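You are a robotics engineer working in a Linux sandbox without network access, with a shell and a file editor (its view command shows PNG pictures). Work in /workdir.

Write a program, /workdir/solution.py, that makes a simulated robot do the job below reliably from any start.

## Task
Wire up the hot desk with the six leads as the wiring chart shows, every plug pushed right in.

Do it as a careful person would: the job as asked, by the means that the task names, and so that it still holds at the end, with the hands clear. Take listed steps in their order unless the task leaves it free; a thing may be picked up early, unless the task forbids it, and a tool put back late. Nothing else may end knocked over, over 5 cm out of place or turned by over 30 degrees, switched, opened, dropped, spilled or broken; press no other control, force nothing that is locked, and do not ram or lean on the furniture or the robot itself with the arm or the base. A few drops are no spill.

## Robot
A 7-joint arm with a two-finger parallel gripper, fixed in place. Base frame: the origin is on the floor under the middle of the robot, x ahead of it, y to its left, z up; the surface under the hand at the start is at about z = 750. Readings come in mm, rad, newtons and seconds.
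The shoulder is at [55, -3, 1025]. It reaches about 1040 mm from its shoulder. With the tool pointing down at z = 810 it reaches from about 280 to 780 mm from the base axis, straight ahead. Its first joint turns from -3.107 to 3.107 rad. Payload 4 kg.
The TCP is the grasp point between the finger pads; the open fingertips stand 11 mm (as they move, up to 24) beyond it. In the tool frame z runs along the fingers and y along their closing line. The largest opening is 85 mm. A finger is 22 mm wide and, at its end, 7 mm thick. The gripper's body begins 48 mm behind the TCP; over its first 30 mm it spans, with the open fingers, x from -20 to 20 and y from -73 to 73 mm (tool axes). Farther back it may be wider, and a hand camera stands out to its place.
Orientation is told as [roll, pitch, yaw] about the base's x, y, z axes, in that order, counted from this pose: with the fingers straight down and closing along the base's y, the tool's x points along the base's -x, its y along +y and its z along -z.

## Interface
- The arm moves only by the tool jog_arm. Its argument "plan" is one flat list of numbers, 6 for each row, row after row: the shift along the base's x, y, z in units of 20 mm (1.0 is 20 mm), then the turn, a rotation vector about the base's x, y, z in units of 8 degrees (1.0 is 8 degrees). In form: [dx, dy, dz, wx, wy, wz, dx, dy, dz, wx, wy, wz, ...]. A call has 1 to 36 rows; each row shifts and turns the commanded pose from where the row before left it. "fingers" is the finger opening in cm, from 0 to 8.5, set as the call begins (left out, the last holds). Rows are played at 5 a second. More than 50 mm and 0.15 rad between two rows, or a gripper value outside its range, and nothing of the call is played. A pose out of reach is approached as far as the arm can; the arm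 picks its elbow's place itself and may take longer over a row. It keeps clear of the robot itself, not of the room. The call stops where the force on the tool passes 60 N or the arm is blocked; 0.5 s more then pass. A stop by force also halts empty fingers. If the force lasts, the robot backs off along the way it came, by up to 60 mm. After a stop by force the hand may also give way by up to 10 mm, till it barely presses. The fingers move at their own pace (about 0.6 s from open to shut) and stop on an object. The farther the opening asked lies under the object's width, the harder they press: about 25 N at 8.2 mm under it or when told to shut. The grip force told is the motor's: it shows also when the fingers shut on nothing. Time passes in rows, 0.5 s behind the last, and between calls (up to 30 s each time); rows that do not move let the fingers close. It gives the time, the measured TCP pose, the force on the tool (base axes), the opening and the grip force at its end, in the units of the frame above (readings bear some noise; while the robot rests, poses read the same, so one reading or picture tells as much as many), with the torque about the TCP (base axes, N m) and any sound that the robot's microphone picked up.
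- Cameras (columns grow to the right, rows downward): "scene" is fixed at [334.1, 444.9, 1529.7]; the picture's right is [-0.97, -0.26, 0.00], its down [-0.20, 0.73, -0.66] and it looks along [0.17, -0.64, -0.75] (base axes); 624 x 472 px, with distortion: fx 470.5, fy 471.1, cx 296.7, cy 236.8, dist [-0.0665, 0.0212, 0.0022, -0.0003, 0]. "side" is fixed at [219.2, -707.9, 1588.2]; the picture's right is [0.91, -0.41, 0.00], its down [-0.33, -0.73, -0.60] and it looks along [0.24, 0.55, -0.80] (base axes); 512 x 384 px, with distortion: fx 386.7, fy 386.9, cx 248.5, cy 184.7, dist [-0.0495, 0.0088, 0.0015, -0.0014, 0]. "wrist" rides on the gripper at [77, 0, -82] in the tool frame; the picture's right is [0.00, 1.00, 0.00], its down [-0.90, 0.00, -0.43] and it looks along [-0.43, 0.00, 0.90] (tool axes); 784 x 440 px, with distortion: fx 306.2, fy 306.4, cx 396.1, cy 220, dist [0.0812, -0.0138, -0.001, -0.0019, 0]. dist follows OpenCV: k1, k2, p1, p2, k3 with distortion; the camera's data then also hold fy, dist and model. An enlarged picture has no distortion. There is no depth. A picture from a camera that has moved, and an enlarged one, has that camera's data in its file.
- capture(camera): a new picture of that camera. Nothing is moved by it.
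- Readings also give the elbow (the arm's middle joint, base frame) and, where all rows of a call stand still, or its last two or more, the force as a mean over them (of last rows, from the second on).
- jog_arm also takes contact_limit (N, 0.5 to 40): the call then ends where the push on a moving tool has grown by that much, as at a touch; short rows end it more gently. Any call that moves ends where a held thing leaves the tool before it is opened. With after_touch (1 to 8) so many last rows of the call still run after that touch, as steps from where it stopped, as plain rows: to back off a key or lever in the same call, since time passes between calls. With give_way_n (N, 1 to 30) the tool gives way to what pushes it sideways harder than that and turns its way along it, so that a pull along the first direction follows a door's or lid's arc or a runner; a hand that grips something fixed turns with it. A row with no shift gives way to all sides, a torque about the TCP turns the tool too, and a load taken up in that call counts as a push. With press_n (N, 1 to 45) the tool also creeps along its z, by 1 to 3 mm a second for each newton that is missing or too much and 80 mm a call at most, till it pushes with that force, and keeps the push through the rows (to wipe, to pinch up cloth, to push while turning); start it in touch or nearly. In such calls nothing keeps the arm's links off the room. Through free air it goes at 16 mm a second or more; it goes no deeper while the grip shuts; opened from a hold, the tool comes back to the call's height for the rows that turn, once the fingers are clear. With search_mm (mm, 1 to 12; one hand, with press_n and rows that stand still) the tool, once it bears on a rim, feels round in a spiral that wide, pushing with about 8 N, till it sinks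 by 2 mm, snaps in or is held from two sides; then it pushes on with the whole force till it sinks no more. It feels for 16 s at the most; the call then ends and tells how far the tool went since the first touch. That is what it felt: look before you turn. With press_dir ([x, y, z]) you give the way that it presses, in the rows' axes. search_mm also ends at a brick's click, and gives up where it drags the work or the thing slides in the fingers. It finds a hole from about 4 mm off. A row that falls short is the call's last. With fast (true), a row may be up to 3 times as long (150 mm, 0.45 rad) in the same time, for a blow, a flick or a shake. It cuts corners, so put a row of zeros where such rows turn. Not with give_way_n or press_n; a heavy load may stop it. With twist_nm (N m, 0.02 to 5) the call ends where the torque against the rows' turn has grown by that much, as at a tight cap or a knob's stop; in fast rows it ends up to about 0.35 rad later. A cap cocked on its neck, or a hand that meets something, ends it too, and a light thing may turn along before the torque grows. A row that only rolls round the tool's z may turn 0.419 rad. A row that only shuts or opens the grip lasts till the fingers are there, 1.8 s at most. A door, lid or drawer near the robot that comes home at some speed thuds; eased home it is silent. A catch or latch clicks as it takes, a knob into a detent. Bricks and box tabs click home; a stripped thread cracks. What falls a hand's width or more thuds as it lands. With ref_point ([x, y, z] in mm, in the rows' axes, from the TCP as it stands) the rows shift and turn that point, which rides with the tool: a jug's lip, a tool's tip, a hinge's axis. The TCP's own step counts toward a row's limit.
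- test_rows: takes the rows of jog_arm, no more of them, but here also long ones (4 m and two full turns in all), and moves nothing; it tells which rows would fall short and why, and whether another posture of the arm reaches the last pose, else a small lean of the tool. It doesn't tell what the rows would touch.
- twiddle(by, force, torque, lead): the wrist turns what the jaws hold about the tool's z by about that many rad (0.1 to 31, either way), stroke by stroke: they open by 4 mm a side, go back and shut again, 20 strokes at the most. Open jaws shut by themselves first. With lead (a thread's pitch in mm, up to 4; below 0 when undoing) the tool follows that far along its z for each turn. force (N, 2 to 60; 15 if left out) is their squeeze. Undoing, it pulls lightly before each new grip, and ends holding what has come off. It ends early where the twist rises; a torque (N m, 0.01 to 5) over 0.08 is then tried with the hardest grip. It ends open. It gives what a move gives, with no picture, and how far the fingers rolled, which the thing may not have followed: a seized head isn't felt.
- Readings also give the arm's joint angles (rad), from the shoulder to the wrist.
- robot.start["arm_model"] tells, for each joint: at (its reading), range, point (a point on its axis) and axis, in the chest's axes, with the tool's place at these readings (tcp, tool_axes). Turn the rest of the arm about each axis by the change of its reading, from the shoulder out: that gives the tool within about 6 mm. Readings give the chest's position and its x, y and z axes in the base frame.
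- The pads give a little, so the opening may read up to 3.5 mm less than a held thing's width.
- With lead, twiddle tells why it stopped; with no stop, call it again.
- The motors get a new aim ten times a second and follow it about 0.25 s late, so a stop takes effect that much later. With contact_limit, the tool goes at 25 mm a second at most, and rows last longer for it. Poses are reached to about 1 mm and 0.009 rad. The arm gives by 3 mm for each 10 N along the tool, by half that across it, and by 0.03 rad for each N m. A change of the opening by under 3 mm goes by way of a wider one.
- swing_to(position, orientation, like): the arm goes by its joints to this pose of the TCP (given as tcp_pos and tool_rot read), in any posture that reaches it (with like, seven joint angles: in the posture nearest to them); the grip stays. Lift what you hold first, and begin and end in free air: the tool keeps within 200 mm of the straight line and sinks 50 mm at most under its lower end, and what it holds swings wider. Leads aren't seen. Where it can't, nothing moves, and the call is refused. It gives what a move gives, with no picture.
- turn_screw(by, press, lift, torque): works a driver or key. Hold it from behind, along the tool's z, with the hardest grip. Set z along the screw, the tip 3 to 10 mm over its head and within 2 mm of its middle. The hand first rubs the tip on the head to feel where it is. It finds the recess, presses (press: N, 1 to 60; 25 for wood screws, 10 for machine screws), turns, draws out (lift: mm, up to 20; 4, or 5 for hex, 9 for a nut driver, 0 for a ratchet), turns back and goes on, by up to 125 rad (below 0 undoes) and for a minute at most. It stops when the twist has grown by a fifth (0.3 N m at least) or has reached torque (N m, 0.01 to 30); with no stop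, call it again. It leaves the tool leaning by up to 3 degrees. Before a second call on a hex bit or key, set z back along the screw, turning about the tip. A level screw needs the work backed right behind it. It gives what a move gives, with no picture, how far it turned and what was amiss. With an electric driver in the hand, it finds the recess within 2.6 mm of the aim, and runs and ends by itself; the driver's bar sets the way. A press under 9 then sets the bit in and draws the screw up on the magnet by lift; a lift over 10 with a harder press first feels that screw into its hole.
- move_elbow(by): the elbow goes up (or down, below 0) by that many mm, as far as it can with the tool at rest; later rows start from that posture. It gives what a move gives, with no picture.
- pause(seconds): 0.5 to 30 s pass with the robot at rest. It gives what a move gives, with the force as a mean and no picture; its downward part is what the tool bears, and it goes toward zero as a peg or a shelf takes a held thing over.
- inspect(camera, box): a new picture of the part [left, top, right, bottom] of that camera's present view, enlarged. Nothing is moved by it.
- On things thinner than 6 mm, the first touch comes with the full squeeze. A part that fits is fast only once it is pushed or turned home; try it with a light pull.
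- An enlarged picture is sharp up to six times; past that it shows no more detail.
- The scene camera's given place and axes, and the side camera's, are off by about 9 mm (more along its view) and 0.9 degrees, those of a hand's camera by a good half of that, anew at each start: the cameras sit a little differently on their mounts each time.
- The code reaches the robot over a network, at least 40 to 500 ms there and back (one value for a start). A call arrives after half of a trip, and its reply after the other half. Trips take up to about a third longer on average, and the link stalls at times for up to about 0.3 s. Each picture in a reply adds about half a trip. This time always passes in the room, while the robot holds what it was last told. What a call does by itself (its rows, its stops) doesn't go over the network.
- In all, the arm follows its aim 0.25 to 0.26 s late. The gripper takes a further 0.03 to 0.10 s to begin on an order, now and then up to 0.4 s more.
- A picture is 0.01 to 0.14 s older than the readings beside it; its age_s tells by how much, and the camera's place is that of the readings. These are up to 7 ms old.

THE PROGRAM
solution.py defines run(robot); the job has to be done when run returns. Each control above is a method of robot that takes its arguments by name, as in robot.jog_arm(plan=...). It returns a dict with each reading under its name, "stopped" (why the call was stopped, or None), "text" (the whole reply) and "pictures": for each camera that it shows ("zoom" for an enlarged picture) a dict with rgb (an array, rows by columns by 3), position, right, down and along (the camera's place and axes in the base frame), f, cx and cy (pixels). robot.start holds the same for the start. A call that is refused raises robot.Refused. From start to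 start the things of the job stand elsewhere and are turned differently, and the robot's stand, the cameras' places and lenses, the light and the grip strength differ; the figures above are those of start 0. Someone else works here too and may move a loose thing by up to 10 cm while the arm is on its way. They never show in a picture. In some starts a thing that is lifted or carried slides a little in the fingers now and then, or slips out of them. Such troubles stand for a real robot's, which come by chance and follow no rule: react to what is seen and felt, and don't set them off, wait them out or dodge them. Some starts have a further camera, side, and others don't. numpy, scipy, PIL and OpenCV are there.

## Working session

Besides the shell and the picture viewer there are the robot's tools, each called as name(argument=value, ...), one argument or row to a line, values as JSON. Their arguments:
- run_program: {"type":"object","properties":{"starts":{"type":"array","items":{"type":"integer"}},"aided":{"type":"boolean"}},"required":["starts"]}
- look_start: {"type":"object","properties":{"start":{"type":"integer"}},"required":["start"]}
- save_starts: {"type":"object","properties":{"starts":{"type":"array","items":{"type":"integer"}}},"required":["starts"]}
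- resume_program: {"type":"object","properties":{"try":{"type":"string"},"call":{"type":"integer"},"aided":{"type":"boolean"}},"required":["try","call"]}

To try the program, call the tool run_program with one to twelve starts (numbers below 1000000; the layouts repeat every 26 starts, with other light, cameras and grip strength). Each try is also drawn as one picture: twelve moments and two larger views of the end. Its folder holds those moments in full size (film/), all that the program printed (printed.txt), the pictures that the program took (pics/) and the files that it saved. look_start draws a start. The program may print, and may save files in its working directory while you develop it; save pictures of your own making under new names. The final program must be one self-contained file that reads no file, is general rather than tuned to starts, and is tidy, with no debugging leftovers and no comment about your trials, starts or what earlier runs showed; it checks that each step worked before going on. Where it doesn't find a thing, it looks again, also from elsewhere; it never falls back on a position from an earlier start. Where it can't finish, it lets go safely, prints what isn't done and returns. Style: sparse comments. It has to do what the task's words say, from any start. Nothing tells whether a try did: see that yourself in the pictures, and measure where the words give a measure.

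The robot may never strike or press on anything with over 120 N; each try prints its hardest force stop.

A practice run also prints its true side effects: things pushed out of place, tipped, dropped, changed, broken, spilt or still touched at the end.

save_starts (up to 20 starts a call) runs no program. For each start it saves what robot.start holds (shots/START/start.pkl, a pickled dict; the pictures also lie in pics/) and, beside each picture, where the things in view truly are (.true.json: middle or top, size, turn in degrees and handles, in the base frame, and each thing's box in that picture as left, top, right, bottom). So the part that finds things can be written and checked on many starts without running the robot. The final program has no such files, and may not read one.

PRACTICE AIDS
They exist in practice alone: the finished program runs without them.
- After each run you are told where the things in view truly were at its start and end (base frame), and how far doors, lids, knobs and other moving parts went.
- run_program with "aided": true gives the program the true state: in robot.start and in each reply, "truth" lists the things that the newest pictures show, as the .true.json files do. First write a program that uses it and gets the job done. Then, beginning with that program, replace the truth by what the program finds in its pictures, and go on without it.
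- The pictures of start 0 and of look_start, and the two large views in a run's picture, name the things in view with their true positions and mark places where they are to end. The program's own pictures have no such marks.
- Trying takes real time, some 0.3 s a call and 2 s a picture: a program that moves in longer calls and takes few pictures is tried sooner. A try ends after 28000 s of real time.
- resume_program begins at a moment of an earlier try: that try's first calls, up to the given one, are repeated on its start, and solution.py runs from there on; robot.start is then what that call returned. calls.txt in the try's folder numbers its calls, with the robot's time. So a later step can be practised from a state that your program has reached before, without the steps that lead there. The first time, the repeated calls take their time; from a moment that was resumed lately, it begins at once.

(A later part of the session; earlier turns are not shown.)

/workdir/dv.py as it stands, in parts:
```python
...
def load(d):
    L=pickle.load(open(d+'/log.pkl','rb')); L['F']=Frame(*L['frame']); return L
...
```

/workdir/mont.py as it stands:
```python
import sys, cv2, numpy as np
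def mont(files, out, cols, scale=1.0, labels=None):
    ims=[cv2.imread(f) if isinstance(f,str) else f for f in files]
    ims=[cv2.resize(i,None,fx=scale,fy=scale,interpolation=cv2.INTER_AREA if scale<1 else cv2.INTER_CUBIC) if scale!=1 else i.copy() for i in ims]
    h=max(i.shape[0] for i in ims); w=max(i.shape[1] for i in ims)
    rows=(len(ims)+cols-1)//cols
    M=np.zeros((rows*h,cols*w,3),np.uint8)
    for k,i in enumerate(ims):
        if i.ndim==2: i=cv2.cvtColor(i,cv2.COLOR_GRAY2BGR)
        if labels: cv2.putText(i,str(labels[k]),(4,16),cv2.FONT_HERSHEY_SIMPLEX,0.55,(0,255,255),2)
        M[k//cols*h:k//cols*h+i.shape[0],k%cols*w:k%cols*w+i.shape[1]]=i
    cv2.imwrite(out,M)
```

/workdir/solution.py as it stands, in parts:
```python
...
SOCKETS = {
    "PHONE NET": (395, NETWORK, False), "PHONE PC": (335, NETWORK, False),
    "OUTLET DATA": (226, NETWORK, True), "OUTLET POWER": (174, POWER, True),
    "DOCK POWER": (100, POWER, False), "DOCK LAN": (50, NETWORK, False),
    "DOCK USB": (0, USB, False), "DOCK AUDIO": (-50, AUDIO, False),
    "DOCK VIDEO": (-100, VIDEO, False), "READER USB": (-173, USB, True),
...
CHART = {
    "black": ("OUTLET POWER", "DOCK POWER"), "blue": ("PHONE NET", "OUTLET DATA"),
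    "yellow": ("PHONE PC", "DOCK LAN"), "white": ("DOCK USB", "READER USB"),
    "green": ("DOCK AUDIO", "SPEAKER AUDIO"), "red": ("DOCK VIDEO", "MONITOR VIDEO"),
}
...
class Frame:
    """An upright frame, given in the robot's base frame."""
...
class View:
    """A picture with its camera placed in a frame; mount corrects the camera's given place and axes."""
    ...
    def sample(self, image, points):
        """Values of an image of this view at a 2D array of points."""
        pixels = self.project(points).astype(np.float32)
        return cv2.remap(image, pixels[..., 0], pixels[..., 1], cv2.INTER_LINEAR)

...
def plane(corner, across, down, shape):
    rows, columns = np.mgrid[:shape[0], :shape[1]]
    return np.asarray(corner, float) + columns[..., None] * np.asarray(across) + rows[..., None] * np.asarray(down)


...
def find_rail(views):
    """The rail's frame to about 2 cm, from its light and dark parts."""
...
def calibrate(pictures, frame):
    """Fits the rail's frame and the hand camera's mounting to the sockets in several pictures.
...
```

View /workdir/runs/035_start2002/film.png

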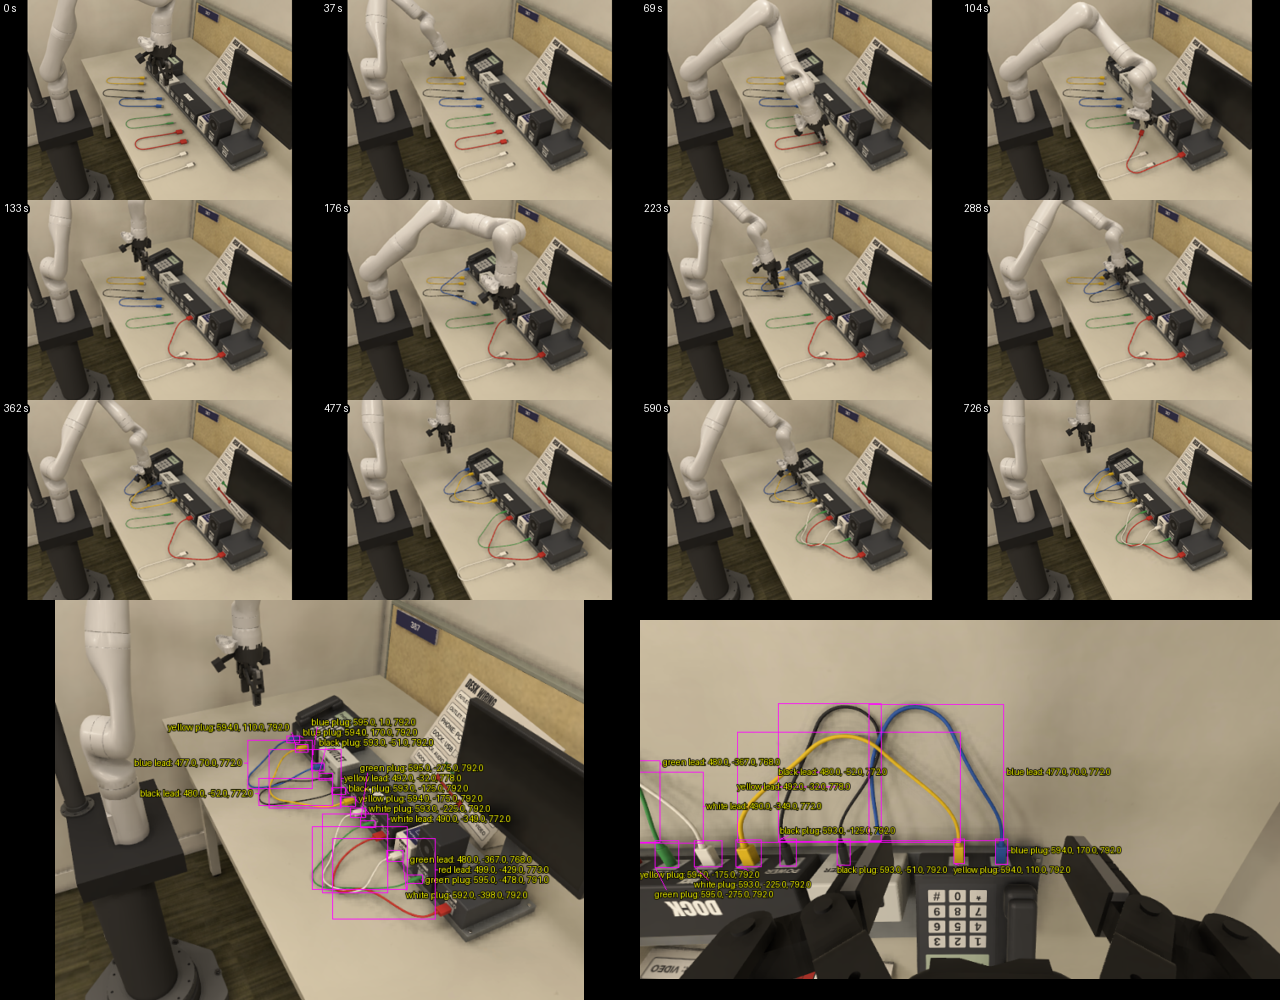

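run_program(
  starts=[2014,2015,2016,2017,2018,2019,2020,2021,2022,2023,2024,2025],
)

```text
start 2014: the program ran to its end; ended at 755 s after 335 calls; force stops 0; side effects: none; picture: runs/036_start2014/film.png
truly, at the start (base frame, mm): black lead middle [312.0, 393.0, 756.0]; black plug middle [395.0, 488.0, 756.0], turned -56.0 degrees; black plug middle [431.0, 435.0, 756.0], turned -56.0 degrees; blue lead middle [368.0, 213.0, 753.0]; blue plug middle [450.0, 313.0, 756.0], turned -54.0 degrees; blue plug middle [488.0, 262.0, 756.0], turned -54.0 degrees; yellow lead middle [209.0, 290.0, 753.0]; yellow plug middle [206.0, 420.0, 756.0], turned -13.0 degrees; yellow plug middle [268.0, 405.0, 756.0], turned -13.0 degrees; white lead middle [655.0, -77.0, 752.0]; white plug middle [737.0, 23.0, 755.0], turned -54.0 degrees; white plug middle [774.0, -29.0, 755.0], turned -54.0 degrees; green lead middle [479.0, 149.0, 752.0]; green plug middle [564.0, 248.0, 755.0], turned -55.0 degrees; green plug middle [601.0, 196.0, 755.0], turned -55.0 degrees; red lead middle [577.0, 19.0, 753.0]
truly, at the end (base frame, mm): black lead middle [417.0, 348.0, 764.0]; black plug middle [490.0, 419.0, 792.0], turned -45.0 degrees; black plug middle [543.0, 366.0, 792.0], turned -46.0 degrees; blue lead middle [316.0, 428.0, 771.0]; blue plug middle [335.0, 576.0, 792.0], turned -45.0 degrees; blue plug middle [455.0, 457.0, 792.0], turned -45.0 degrees; yellow lead middle [405.0, 363.0, 776.0]; yellow plug middle [378.0, 534.0, 792.0], turned -45.0 degrees; yellow plug middle [579.0, 332.0, 792.0], turned -45.0 degrees; white lead middle [598.0, 147.0, 771.0]; white plug middle [613.0, 295.0, 792.0], turned -45.0 degrees; white plug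 middle [736.0, 173.0, 792.0], turned -45.0 degrees; green lead middle [639.0, 109.0, 770.0]; green plug middle [651.0, 262.0, 792.0], turned -44.0 degrees; green plug middle [794.0, 118.0, 792.0], turned -45.0 degrees; red lead middle [697.0, 61.0, 772.0]
All twelve plugs are in and were pressed home.

start 2015: the program ran to its end; ended at 721 s after 313 calls; force stops 0; side effects: none; picture: runs/036_start2015/film.png
truly, at the start (base frame, mm): black lead middle [340.0, 296.0, 752.0]; black plug middle [379.0, 416.0, 756.0], turned -28.0 degrees; black plug middle [435.0, 386.0, 756.0], turned -35.0 degrees; blue lead middle [383.0, 202.0, 754.0]; blue plug middle [458.0, 311.0, 756.0], turned -47.0 degrees; blue plug middle [496.0, 260.0, 756.0], turned -48.0 degrees; yellow lead middle [100.0, 606.0, 753.0]; yellow plug middle [218.0, 659.0, 756.0], turned -80.0 degrees; yellow plug middle [229.0, 596.0, 756.0], turned -80.0 degrees; white lead middle [559.0, -79.0, 751.0]; white plug middle [596.0, 44.0, 755.0], turned -31.0 degrees; white plug middle [651.0, 11.0, 755.0], turned -31.0 degrees; green lead middle [460.0, 246.0, 752.0]; green plug middle [555.0, 335.0, 755.0], turned -61.0 degrees; green plug middle [587.0, 279.0, 755.0], turned -61.0 degrees; red lead middle [568.0, 87.0, 753.0]
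truly, at the end (base frame, mm): black lead middle [362.0, 374.0, 771.0]; black plug middle [420.0, 489.0, 792.0], turned -45.0 degrees; black plug middle [472.0, 437.0, 792.0], turned -45.0 degrees; blue lead middle [240.0, 503.0, 773.0]; blue plug middle [264.0, 647.0, 792.0], turned -45.0 degrees; blue plug middle [384.0, 527.0, 792.0], turned -46.0 degrees; yellow lead middle [337.0, 432.0, 772.0]; yellow plug middle [307.0, 604.0, 792.0], turned -45.0 degrees; yellow plug middle [508.0, 403.0, 792.0], turned -45.0 degrees; white lead middle [520.0, 222.0, 771.0]; white plug middle [543.0, 366.0, 792.0], turned -45.0 degrees; white plug middle [665.0, 244.0, 791.0], turned -45.0 degrees; green lead middle [613.0, 162.0, 772.0]; green plug middle [580.0, 333.0, 792.0], turned -45.0 degrees; green plug middle [723.0, 189.0, 792.0], turned -44.0 degrees; red lead middle [624.0, 135.0, 771.0]
All twelve plugs are in and were pressed home.

start 2016: the program ran to its end; ended at 1007 s after 420 calls; force stops 0; side effects: none; picture: runs/036_start2016/film.png
truly, at the start (base frame, mm): black lead middle [404.0, 138.0, 752.0]; black plug middle [531.0, 139.0, 756.0], turned -105.0 degrees; black plug middle [517.0, 76.0, 756.0], turned -105.0 degrees; blue lead middle [435.0, -106.0, 755.0]; blue plug middle [530.0, -17.0, 756.0], turned -61.0 degrees; blue plug middle [560.0, -73.0, 756.0], turned -61.0 degrees; yellow lead middle [290.0, 219.0, 752.0]; yellow plug middle [419.0, 224.0, 756.0], turned -103.0 degrees; yellow plug middle [406.0, 160.0, 757.0], turned -102.0 degrees; white lead middle [366.0, -515.0, 752.0]; white plug middle [451.0, -419.0, 755.0], turned -56.0 degrees; white plug middle [487.0, -472.0, 755.0], turned -56.0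 degrees; green lead middle [389.0, -106.0, 753.0]; green plug middle [515.0, -139.0, 756.0], turned -115.0 degrees; green plug middle [487.0, -190.0, 755.0], turned -113.0 degrees; red lead middle [340.0, -232.0, 753.0]
truly, at the end (base frame, mm): black lead middle [471.0, 20.0, 767.0]; black plug middle [593.0, 49.0, 791.0], turned -90.0 degrees; black plug middle [593.0, -25.0, 791.0], turned -90.0 degrees; blue lead middle [476.0, 181.0, 771.0]; blue plug middle [595.0, 270.0, 792.0], turned -90.0 degrees; blue plug middle [594.0, 101.0, 792.0], turned -90.0 degrees; yellow lead middle [493.0, 68.0, 777.0]; yellow plug middle [595.0, 210.0, 792.0], turned -90.0 degrees; yellow plug middle [594.0, -75.0, 792.0], turned -90.0 degrees; white lead middle [475.0, -211.0, 771.0]; white plug middle [593.0, -125.0, 792.0], turned -90.0 degrees; white plug middle [592.0, -298.0, 792.0], turned -90.0 degrees; green lead middle [484.0, -257.0, 770.0]; green plug middle [595.0, -175.0, 792.0], turned -90.0 degrees; green plug middle [595.0, -378.0, 791.0], turned -90.0 degrees; red lead middle [486.0, -350.0, 772.0]
All twelve plugs are in and were pressed home.

start 2017: the program ran to its end; ended at 680 s after 332 calls; force stops 0; side effects: none; picture: runs/036_start2017/film.png
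truly, at the start (base frame, mm): black lead middle [299.0, -41.0, 752.0]; black plug middle [389.0, 50.0, 756.0], turned -59.0 degrees; black plug middle [422.0, -5.0, 756.0], turned -59.0 degrees; blue lead middle [302.0, -171.0, 753.0]; blue plug middle [399.0, -85.0, 756.0], turned -63.0 degrees; blue plug middle [428.0, -142.0, 756.0], turned -63.0 degrees; yellow lead middle [243.0, 170.0, 752.0]; yellow plug middle [372.0, 177.0, 756.0], turned -101.0 degrees; yellow plug middle [360.0, 114.0, 756.0], turned -101.0 degrees; white lead middle [379.0, -534.0, 752.0]; white plug middle [478.0, -453.0, 755.0], turned -65.0 degrees; white plug middle [505.0, -511.0, 755.0], turned -65.0 degrees; green lead middle [342.0, -298.0, 752.0]; green plug middle [440.0, -212.0, 755.0], turned -61.0 degrees; green plug middle [470.0, -268.0, 755.0], turned -61.0 degrees; red lead middle [381.0, -364.0, 754.0]
truly, at the end (base frame, mm): black lead middle [437.0, 9.0, 771.0]; black plug middle [543.0, -1.0, 792.0], turned -90.0 degrees; black plug middle [543.0, -75.0, 791.0], turned -90.0 degrees; blue lead middle [425.0, 132.0, 771.0]; blue plug middle [544.0, 220.0, 792.0], turned -90.0 degrees; blue plug middle [545.0, 51.0, 792.0], turned -90.0 degrees; yellow lead middle [443.0, 17.0, 776.0]; yellow plug middle [544.0, 160.0, 792.0], turned -90.0 degrees; yellow plug middle [544.0, -125.0, 792.0], turned -90.0 degrees; white lead middle [444.0, -250.0, 783.0]; white plug middle [543.0, -175.0, 792.0], turned -90.0 degrees; white plug middle [543.0, -348.0, 792.0], turned -90.0 degrees; green lead middle [445.0, -366.0, 771.0]; green plug middle [545.0, -225.0, 792.0], turned -90.0 degrees; green plug middle [545.0, -428.0, 792.0], turned -89.0 degrees; red lead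 middle [436.0, -398.0, 772.0]
All twelve plugs are in and were pressed home.

start 2018: the program ran to its end; ended at 638 s after 316 calls; force stops 0; side effects: none; picture: runs/036_start2018/film.png
truly, at the start (base frame, mm): black lead middle [261.0, 21.0, 752.0]; black plug middle [385.0, -15.0, 756.0], turned -121.0 degrees; black plug middle [352.0, -70.0, 756.0], turned -121.0 degrees; blue lead middle [377.0, -127.0, 753.0]; blue plug middle [497.0, -76.0, 756.0], turned -81.0 degrees; blue plug middle [507.0, -139.0, 756.0], turned -81.0 degrees; yellow lead middle [252.0, 195.0, 753.0]; yellow plug middle [381.0, 210.0, 756.0], turned -98.0 degrees; yellow plug middle [372.0, 147.0, 756.0], turned -98.0 degrees; white lead middle [298.0, -562.0, 752.0]; white plug middle [358.0, -443.0, 755.0], turned -36.0 degrees; white plug middle [418.0, -510.0, 755.0], turned -54.0 degrees; green lead middle [311.0, -262.0, 752.0]; green plug middle [435.0, -220.0, 755.0], turned -85.0 degrees; green plug middle [440.0, -284.0, 755.0], turned -85.0 degrees; red lead middle [381.0, -437.0, 754.0]
truly, at the end (base frame, mm): black lead middle [421.0, -40.0, 770.0]; black plug middle [543.0, -1.0, 792.0], turned -90.0 degrees; black plug middle [543.0, -75.0, 792.0], turned -90.0 degrees; blue lead middle [425.0, 135.0, 772.0]; blue plug middle [545.0, 220.0, 792.0], turned -90.0 degrees; blue plug middle [544.0, 51.0, 792.0], turned -90.0 degrees; yellow lead middle [442.0, 18.0, 778.0]; yellow plug middle [544.0, 160.0, 792.0], turned -90.0 degrees; yellow plug middle [544.0, -125.0, 792.0], turned -90.0 degrees; white lead middle [448.0, -304.0, 774.0]; white plug middle [542.0, -175.0, 792.0], turned -90.0 degrees; white plug middle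 [542.0, -348.0, 792.0], turned -90.0 degrees; green lead middle [447.0, -368.0, 771.0]; green plug middle [545.0, -225.0, 792.0], turned -90.0 degrees; green plug middle [545.0, -428.0, 792.0], turned -90.0 degrees; red lead middle [455.0, -399.0, 781.0]
All twelve plugs are in and were pressed home.

start 2019: the program ran to its end; ended at 661 s after 297 calls; force stops 0; side effects: none; picture: runs/036_start2019/film.png
truly, at the start (base frame, mm): black lead middle [295.0, -117.0, 752.0]; black plug middle [390.0, -203.0, 756.0], turned -146.0 degrees; black plug middle [337.0, -238.0, 756.0], turned -146.0 degrees; blue lead middle [215.0, -272.0, 753.0]; blue plug middle [339.0, -309.0, 756.0], turned -121.0 degrees; blue plug middle [306.0, -364.0, 756.0], turned -121.0 degrees; yellow lead middle [358.0, -154.0, 754.0]; yellow plug middle [467.0, -224.0, 756.0], turned -137.0 degrees; yellow plug middle [420.0, -268.0, 756.0], turned -137.0 degrees; white lead middle [-149.0, -544.0, 752.0]; white plug middle [-25.0, -579.0, 755.0], turned -120.0 degrees; white plug middle [-57.0, -634.0, 755.0], turned -120.0 degrees; green lead middle [130.0, -400.0, 752.0]; green plug middle [261.0, -404.0, 755.0], turned -106.0 degrees; green plug middle [243.0, -466.0, 755.0], turned -106.0 degrees; red lead middle [76.0, -473.0, 754.0]
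truly, at the end (base frame, mm): black lead middle [328.0, -284.0, 771.0]; black plug middle [419.0, -349.0, 792.0], turned -135.0 degrees; black plug middle [366.0, -401.0, 791.0], turned -135.0 degrees; blue lead middle [417.0, -195.0, 772.0]; blue plug middle [576.0, -194.0, 792.0], turned -135.0 degrees; blue plug middle [457.0, -313.0, 792.0], turned -135.0 degrees; yellow lead middle [368.0, -261.0, 777.0]; yellow plug middle [534.0, -236.0, 792.0], turned -135.0 degrees; yellow plug middle [332.0, -438.0, 792.0], turned -135.0 degrees; white lead middle [152.0, -450.0, 772.0]; white plug middle [295.0, -472.0, 792.0], turned -135.0 degrees; white plug middle [173.0, -594.0, 792.0], turned -135.0 degrees; green lead middle [107.0, -500.0, 770.0]; green plug middle [262.0, -509.0, 792.0], turned -135.0 degrees; green plug middle [118.0, -653.0, 792.0], turned -135.0 degrees; red lead middle [61.0, -556.0, 772.0]
All twelve plugs are in and were pressed home.

start 2020: the program ran to its end; ended at 794 s after 335 calls; force stops 0; side effects: none; picture: runs/036_start2020/film.png
truly, at the start (base frame, mm): black lead middle [431.0, 130.0, 752.0]; black plug middle [535.0, 207.0, 756.0], turned -67.0 degrees; black plug middle [557.0, 147.0, 756.0], turned -70.0 degrees; blue lead middle [401.0, 104.0, 755.0]; blue plug middle [528.0, 71.0, 757.0], turned -118.0 degrees; blue plug middle [496.0, 16.0, 756.0], turned -118.0 degrees; yellow lead middle [323.0, 252.0, 753.0]; yellow plug middle [439.0, 310.0, 756.0], turned -77.0 degrees; yellow plug middle [453.0, 248.0, 756.0], turned -77.0 degrees; white lead middle [428.0, -414.0, 752.0]; white plug middle [552.0, -383.0, 755.0], turned -91.0 degrees; white plug middle [552.0, -447.0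, 755.0], turned -91.0 degrees; green lead middle [430.0, -45.0, 752.0]; green plug middle [559.0, -68.0, 755.0], turned -114.0 degrees; green plug middle [533.0, -126.0, 755.0], turned -114.0 degrees; red lead middle [357.0, -294.0, 753.0]
truly, at the end (base frame, mm): black lead middle [483.0, 103.0, 769.0]; black plug middle [593.0, 99.0, 791.0], turned -90.0 degrees; black plug middle [592.0, 25.0, 791.0], turned -91.0 degrees; blue lead middle [476.0, 227.0, 770.0]; blue plug middle [595.0, 320.0, 792.0], turned -90.0 degrees; blue plug middle [595.0, 151.0, 792.0], turned -90.0 degrees; yellow lead middle [493.0, 119.0, 775.0]; yellow plug middle [595.0, 260.0, 792.0], turned -90.0 degrees; yellow plug middle [594.0, -25.0, 792.0], turned -90.0 degrees; white lead middle [476.0, -165.0, 771.0]; white plug middle [593.0, -75.0, 792.0], turned -90.0 degrees; white plug middle [592.0, -248.0, 792.0], turned -90.0 degrees; green lead middle [479.0, -226.0, 771.0]; green plug middle [595.0, -125.0, 792.0], turned -90.0 degrees; green plug middle [595.0, -328.0, 792.0], turned -89.0 degrees; red lead middle [486.0, -300.0, 772.0]
All twelve plugs are in and were pressed home.

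start 2021: the program ran to its end; ended at 720 s after 328 calls; force stops 0; side effects: none; picture: runs/036_start2021/film.png
truly, at the start (base frame, mm): black lead middle [228.0, 263.0, 752.0]; black plug middle [335.0, 335.0, 756.0], turned -70.0 degrees; black plug middle [356.0, 275.0, 756.0], turned -70.0 degrees; blue lead middle [357.0, 213.0, 753.0]; blue plug middle [436.0, 316.0, 756.0], turned -52.0 degrees; blue plug middle [476.0, 266.0, 756.0], turned -52.0 degrees; yellow lead middle [120.0, 421.0, 753.0]; yellow plug middle [223.0, 501.0, 756.0], turned -67.0 degrees; yellow plug middle [248.0, 442.0, 756.0], turned -67.0 degrees; white lead middle [660.0, -19.0, 752.0]; white plug middle [753.0, 70.0, 755.0], turned -59.0 degrees; white plug middle [784.0, 14.0, 755.0], turned -61.0 degrees; green lead middle [524.0, 176.0, 752.0]; green plug middle [628.0, 255.0, 755.0], turned -67.0 degrees; green plug middle [654.0, 196.0, 755.0], turned -67.0 degrees; red lead middle [578.0, -11.0, 754.0]
truly, at the end (base frame, mm): black lead middle [430.0, 306.0, 769.0]; black plug middle [490.0, 419.0, 791.0], turned -45.0 degrees; black plug middle [543.0, 366.0, 792.0], turned -46.0 degrees; blue lead middle [311.0, 432.0, 772.0]; blue plug middle [335.0, 576.0, 792.0], turned -45.0 degrees; blue plug middle [455.0, 457.0, 792.0], turned -45.0 degrees; yellow lead middle [406.0, 361.0, 778.0]; yellow plug middle [378.0, 534.0, 792.0], turned -45.0 degrees; yellow plug middle [579.0, 332.0, 792.0], turned -45.0 degrees; white lead middle [597.0, 147.0, 770.0]; white plug middle [613.0, 295.0, 792.0], turned -45.0 degrees; white plug middle [736.0, 173.0, 792.0], turned -45.0 degrees; green lead middle [640.0, 107.0, 771.0]; green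 plug middle [650.0, 262.0, 792.0], turned -45.0 degrees; green plug middle [794.0, 118.0, 792.0], turned -44.0 degrees; red lead middle [699.0, 60.0, 771.0]
All twelve plugs are in and were pressed home.

start 2022: the program ran to its end; ended at 721 s after 313 calls; force stops 0; side effects: none; picture: runs/036_start2022/film.png
truly, at the start (base frame, mm): black lead middle [347.0, 365.0, 752.0]; black plug middle [428.0, 458.0, 756.0], turned -48.0 degrees; black plug middle [470.0, 410.0, 756.0], turned -48.0 degrees; blue lead middle [346.0, 245.0, 754.0]; blue plug middle [414.0, 356.0, 756.0], turned -45.0 degrees; blue plug middle [458.0, 309.0, 757.0], turned -47.0 degrees; yellow lead middle [140.0, 503.0, 753.0]; yellow plug middle [206.0, 615.0, 756.0], turned -45.0 degrees; yellow plug middle [251.0, 570.0, 756.0], turned -45.0 degrees; white lead middle [567.0, -4.0, 752.0]; white plug middle [635.0, 106.0, 755.0], turned -46.0 degrees; white plug middle [679.0, 59.0, 755.0], turned -46.0 degrees; green lead middle [413.0, 237.0, 752.0]; green plug middle [525.0, 305.0, 755.0], turned -73.0 degrees; green plug middle [544.0, 244.0, 755.0], turned -73.0 degrees; red lead middle [568.0, 99.0, 753.0]
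truly, at the end (base frame, mm): black lead middle [348.0, 391.0, 770.0]; black plug middle [420.0, 489.0, 792.0], turned -45.0 degrees; black plug middle [472.0, 437.0, 792.0], turned -45.0 degrees; blue lead middle [240.0, 503.0, 771.0]; blue plug middle [264.0, 647.0, 792.0], turned -45.0 degrees; blue plug middle [384.0, 527.0, 792.0], turned -45.0 degrees; yellow lead middle [336.0, 431.0, 777.0]; yellow plug middle [307.0, 604.0, 792.0], turned -45.0 degrees; yellow plug middle [509.0, 403.0, 792.0], turned -45.0 degrees; white lead middle [555.0, 206.0, 772.0]; white plug middle [543.0, 366.0, 792.0], turned -45.0 degrees; white plug middle [665.0, 244.0, 792.0], turned -45.0 degrees; green lead middle [563.0, 187.0, 768.0]; green plug middle [580.0, 333.0, 792.0], turned -45.0 degrees; green plug middle [723.0, 189.0, 791.0], turned -45.0 degrees; red lead middle [620.0, 158.0, 772.0]
All twelve plugs are in and were pressed home.

start 2023: the program ran to its end; ended at 818 s after 340 calls; force stops 0; side effects: none; picture: runs/036_start2023/film.png
truly, at the start (base frame, mm): black lead middle [351.0, 130.0, 752.0]; black plug middle [480.0, 129.0, 756.0], turned -105.0 degrees; black plug middle [463.0, 67.0, 756.0], turned -105.0 degrees; blue lead middle [293.0, -49.0, 753.0]; blue plug middle [419.0, -17.0, 756.0], turned -90.0 degrees; blue plug middle [419.0, -81.0, 756.0], turned -90.0 degrees; yellow lead middle [346.0, 245.0, 753.0]; yellow plug middle [463.0, 300.0, 756.0], turned -79.0 degrees; yellow plug middle [475.0, 237.0, 756.0], turned -79.0 degrees; white lead middle [311.0, -374.0, 752.0]; white plug middle [424.0, -418.0, 755.0], turned -129.0 degrees; white plug middle [410.0, -455.0, 755.0], turned -117.0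 degrees; green lead middle [343.0, -220.0, 752.0]; green plug middle [449.0, -143.0, 755.0], turned -68.0 degrees; green plug middle [473.0, -202.0, 755.0], turned -68.0 degrees; red lead middle [396.0, -312.0, 754.0]
truly, at the end (base frame, mm): black lead middle [421.0, 14.0, 769.0]; black plug middle [543.0, 49.0, 792.0], turned -90.0 degrees; black plug middle [543.0, -25.0, 792.0], turned -90.0 degrees; blue lead middle [425.0, 185.0, 771.0]; blue plug middle [544.0, 270.0, 792.0], turned -90.0 degrees; blue plug middle [544.0, 101.0, 792.0], turned -90.0 degrees; yellow lead middle [442.0, 68.0, 777.0]; yellow plug middle [544.0, 210.0, 792.0], turned -90.0 degrees; yellow plug middle [544.0, -75.0, 792.0], turned -90.0 degrees; white lead middle [426.0, -218.0, 771.0]; white plug middle [543.0, -125.0, 792.0], turned -90.0 degrees; white plug middle [542.0, -298.0, 792.0], turned -90.0 degrees; green lead middle [429.0, -276.0, 770.0]; green plug middle [545.0, -175.0, 792.0], turned -90.0 degrees; green plug middle [545.0, -378.0, 791.0], turned -90.0 degrees; red lead middle [436.0, -350.0, 772.0]
All twelve plugs are in and were pressed home.

start 2024: the program ran to its end; ended at 964 s after 404 calls; force stops 0; side effects: none; picture: runs/036_start2024/film.png
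truly, at the start (base frame, mm): black lead middle [186.0, 519.0, 752.0]; black plug middle [269.0, 617.0, 756.0], turned -55.0 degrees; black plug middle [306.0, 565.0, 756.0], turned -55.0 degrees; blue lead middle [263.0, 356.0, 753.0]; blue plug middle [337.0, 462.0, 756.0], turned -49.0 degrees; blue plug middle [379.0, 413.0, 756.0], turned -49.0 degrees; yellow lead middle [90.0, 509.0, 754.0]; yellow plug middle [190.0, 600.0, 756.0], turned -60.0 degrees; yellow plug middle [212.0, 538.0, 756.0], turned -59.0 degrees; white lead middle [562.0, 0.0, 752.0]; white plug middle [583.0, 126.0, 755.0], turned -24.0 degrees; white plug middle [642.0, 101.0, 755.0], turned -24.0 degrees; green lead middle [406.0, 238.0, 752.0]; green plug middle [484.0, 343.0, 755.0], turned -50.0 degrees; green plug middle [524.0, 294.0, 755.0], turned -50.0 degrees; red lead middle [562.0, 146.0, 753.0]
truly, at the end (base frame, mm): black lead middle [305.0, 450.0, 768.0]; black plug middle [384.0, 524.0, 792.0], turned -44.0 degrees; black plug middle [437.0, 472.0, 792.0], turned -45.0 degrees; blue lead middle [205.0, 538.0, 771.0]; blue plug middle [229.0, 682.0, 792.0], turned -45.0 degrees; blue plug middle [349.0, 563.0, 792.0], turned -45.0 degrees; yellow lead middle [301.0, 466.0, 776.0]; yellow plug middle [272.0, 640.0, 792.0], turned -44.0 degrees; yellow plug middle [473.0, 438.0, 792.0], turned -45.0 degrees; white lead middle [483.0, 261.0, 770.0]; white plug middle [507.0, 402.0, 792.0], turned -45.0 degrees; white plug middle [630.0, 279.0, 792.0], turned -45.0 degrees; green lead middle [543.0, 212.0, 768.0]; green plug middle [544.0, 368.0, 792.0], turned -45.0 degrees; green plug middle [688.0, 224.0, 791.0], turned -45.0 degrees; red lead middle [586.0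, 184.0, 774.0]
All twelve plugs are in and were pressed home.

start 2025: the program ran to its end; ended at 716 s after 330 calls; force stops 0; side effects: none; picture: runs/036_start2025/film.png
truly, at the start (base frame, mm): black lead middle [269.0, 426.0, 752.0]; black plug middle [368.0, 508.0, 756.0], turned -65.0 degrees; black plug middle [395.0, 450.0, 756.0], turned -65.0 degrees; blue lead middle [376.0, 152.0, 753.0]; blue plug middle [434.0, 268.0, 756.0], turned -41.0 degrees; blue plug middle [483.0, 226.0, 756.0], turned -41.0 degrees; yellow lead middle [145.0, 561.0, 753.0]; yellow plug middle [229.0, 660.0, 756.0], turned -54.0 degrees; yellow plug middle [266.0, 608.0, 756.0], turned -54.0 degrees; white lead middle [620.0, 75.0, 752.0]; white plug middle [720.0, 155.0, 755.0], turned -66.0 degrees; white plug middle [746.0, 96.0, 755.0], turned -66.0 degrees; green lead middle [491.0, 204.0, 754.0]; green plug middle [463.0, 335.0, 755.0], turned -13.0 degrees; green plug middle [526.0, 321.0, 755.0], turned -13.0 degrees; red lead middle [538.0, 149.0, 753.0]
truly, at the end (base frame, mm): black lead middle [338.0, 420.0, 772.0]; black plug middle [420.0, 489.0, 792.0], turned -45.0 degrees; black plug middle [472.0, 437.0, 792.0], turned -45.0 degrees; blue lead middle [242.0, 500.0, 771.0]; blue plug middle [264.0, 647.0, 792.0], turned -45.0 degrees; blue plug middle [384.0, 527.0, 792.0], turned -45.0 degrees; yellow lead middle [336.0, 432.0, 777.0]; yellow plug middle [307.0, 604.0, 792.0], turned -45.0 degrees; yellow plug middle [509.0, 403.0, 792.0], turned -45.0 degrees; white lead middle [528.0, 216.0, 771.0]; white plug middle [543.0, 366.0, 792.0], turned -45.0 degrees; white plug middle [665.0, 244.0, 792.0], turned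 -45.0 degrees; green lead middle [584.0, 195.0, 777.0]; green plug middle [580.0, 333.0, 792.0], turned -45.0 degrees; green plug middle [723.0, 189.0, 791.0], turned -45.0 degrees; red lead middle [626.0, 133.0, 772.0]
All twelve plugs are in and were pressed home.
```

```bash
cd /workdir; ls runs/036_start2014/pics | head -20; cat runs/036_start2014/pics/$(ls runs/036_start2014/pics | grep json | tail -1); echo; tail -12 runs/036_start2014/calls.txt | cut -c1-300
```

```text
000_scene.json
000_scene.png
000_side.json
000_side.png
000_wrist.json
000_wrist.png
004_wrist.json
004_wrist.png
007_wrist.json
007_wrist.png
009_wrist.json
009_wrist.png
012_wrist.json
012_wrist.png
014_wrist.json
014_wrist.png
017_wrist.json
017_wrist.png
020_wrist.json
020_wrist.png
{"position": [207.2, 384.3, 1071.0], "right": [-0.7075, 0.7067, -0.0032], "down": [0.638, 0.6406, 0.4275], "along": [0.3041, 0.3004, -0.904], "f": 306.2, "cx": 396.1, "cy": 220.0, "fy": 306.4, "dist": [0.0812, -0.0138, -0.001, -0.0019, 0], "model": "radial", "age_s": 0.016}
324 739.9 s jog_arm
325 741.4 s jog_arm
326 743.7 s jog_arm
327 746.4 s jog_arm
328 748.1 s jog_arm
329 748.4 s capture
330 750.4 s jog_arm
331 750.6 s capture
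332 752.8 s jog_arm
333 752.9 s capture
334 755.0 s jog_arm
335 755.2 s capture
```

```bash
cd /workdir; cat > redcheck.py <<'EOF'
import sys, glob, json, cv2, numpy as np
import solution as S
from mont import mont
def pic(f):
    d=json.load(open(f[:-4]+'.json')); d['rgb']=cv2.imread(f)[...,::-1].copy(); return d
ims=[];labs=[]
for run in sys.argv[2:]:
    fs=sorted(glob.glob(run+'/pics/*_wrist.png'))
    fr=S.find_rail([S.View(pic(run+'/pics/000_scene.png'),S.Frame())])
    fr,mount,n=S.calibrate([pic(f) for f in fs[1:7]],fr)
    views=[S.View(pic(f),fr,mount) for f in fs[-4:]]
    tiles=[];res=[]
    for name in S.CHART['red']:
        y=S.SOCKETS[name][0]
        v=min(views,key=lambda v:abs(v.eye[1]-y))
        cell=0.5
        pts=S.plane([12,y+35,S.SOCKET_Z+5.5],[0,-cell,0],[-cell,0,0],(150,140))
        t=v.sample(v.rgb,pts)
        r=t.astype(float); red=(r[...,0]-r[...,1:].max(2))/np.maximum(r.max(2),40)>0.35
        w=red.sum(1)*cell
        rows=np.where(w>14)[0]
        res.append((12-rows.min()*cell,12-rows.max()*cell) if len(rows) else None)
        t=np.ascontiguousarray(t[...,::-1])
        for x in (0,-28):
            i=int((12-x)/cell); cv2.line(t,(0,i),(25,i),(0,255,0),1); cv2.line(t,(115,i),(139,i),(0,255,0),1)
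        tiles.append(t)
    print(run,n,res)
    ims.append(np.hstack(tiles)); labs.append(run[-4:])
mont(ims,sys.argv[1],4,1.0,labs)
EOF
python3 redcheck.py red_all.png runs/035_start* runs/036_start*
```

```text
runs/035_start2002 19 [(np.float64(-0.5), np.float64(-35.0)), (np.float64(-1.0), np.float64(-35.0))]
runs/035_start2003 19 [(np.float64(0.5), np.float64(-34.5)), (np.float64(-1.5), np.float64(-36.0))]
runs/035_start2004 20 [(np.float64(-0.5), np.float64(-34.5)), (np.float64(0.0), np.float64(-34.5))]
runs/035_start2005 16 [(np.float64(-1.0), np.float64(-35.0)), (np.float64(-1.0), np.float64(-35.5))]
runs/035_start2006 19 [(np.float64(0.0), np.float64(-34.0)), (np.float64(-0.5), np.float64(-34.5))]
runs/035_start2007 15 [(np.float64(0.0), np.float64(-35.0)), (np.float64(1.0), np.float64(-34.5))]
runs/035_start2008 21 [(np.float64(-0.5), np.float64(-35.0)), (np.float64(-0.5), np.float64(-35.0))]
runs/035_start2009 17 [(np.float64(0.0), np.float64(-34.0)), (np.float64(0.0), np.float64(-34.0))]
runs/035_start2010 19 [(np.float64(-1.5), np.float64(-36.0)), (np.float64(-1.0), np.float64(-35.5))]
runs/035_start2011 17 [(np.float64(-0.5), np.float64(-35.0)), (np.float64(-1.0), np.float64(-35.0))]
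runs/035_start2012 21 [(np.float64(-1.0), np.float64(-35.5)), (np.float64(-1.0), np.float64(-35.5))]
runs/035_start2013 20 [(np.float64(-0.5), np.float64(-35.0)), (np.float64(-1.0), np.float64(-36.0))]
runs/036_start2014 21 [(np.float64(-0.5), np.float64(-35.0)), (np.float64(-0.5), np.float64(-35.0))]
runs/036_start2015 18 [(np.float64(-1.5), np.float64(-35.0)), (np.float64(-1.0), np.float64(-35.0))]
runs/036_start2016 20 [(np.float64(0.0), np.float64(-34.0)), (np.float64(0.0), np.float64(-34.5))]
runs/036_start2017 22 [(np.float64(-0.5), np.float64(-35.0)), (np.float64(0.0), np.float64(-34.5))]
runs/036_start2018 20 [(np.float64(-0.5), np.float64(-35.0)), (np.float64(-0.5), np.float64(-35.0))]
runs/036_start2019 18 [(np.float64(-0.5), np.float64(-34.0)), (np.float64(0.0), np.float64(-34.5))]
runs/036_start2020 20 [(np.float64(-1.0), np.float64(-34.5)), (np.float64(-0.5), np.float64(-35.0))]
runs/036_start2021 18 [(np.float64(-0.5), np.float64(-35.0)), (np.float64(0.0), np.float64(-34.5))]
runs/036_start2022 18 [(np.float64(-1.0), np.float64(-35.5)), (np.float64(-1.5), np.float64(-36.0))]
runs/036_start2023 23 [(np.float64(0.0), np.float64(-34.5)), (np.float64(0.0), np.float64(-35.0))]
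runs/036_start2024 21 [(np.float64(-1.5), np.float64(-36.0)), (np.float64(-1.0), np.float64(-35.0))]
runs/036_start2025 23 [(np.float64(-1.0), np.float64(-35.5)), (np.float64(-1.0), np.float64(-35.5))]
```

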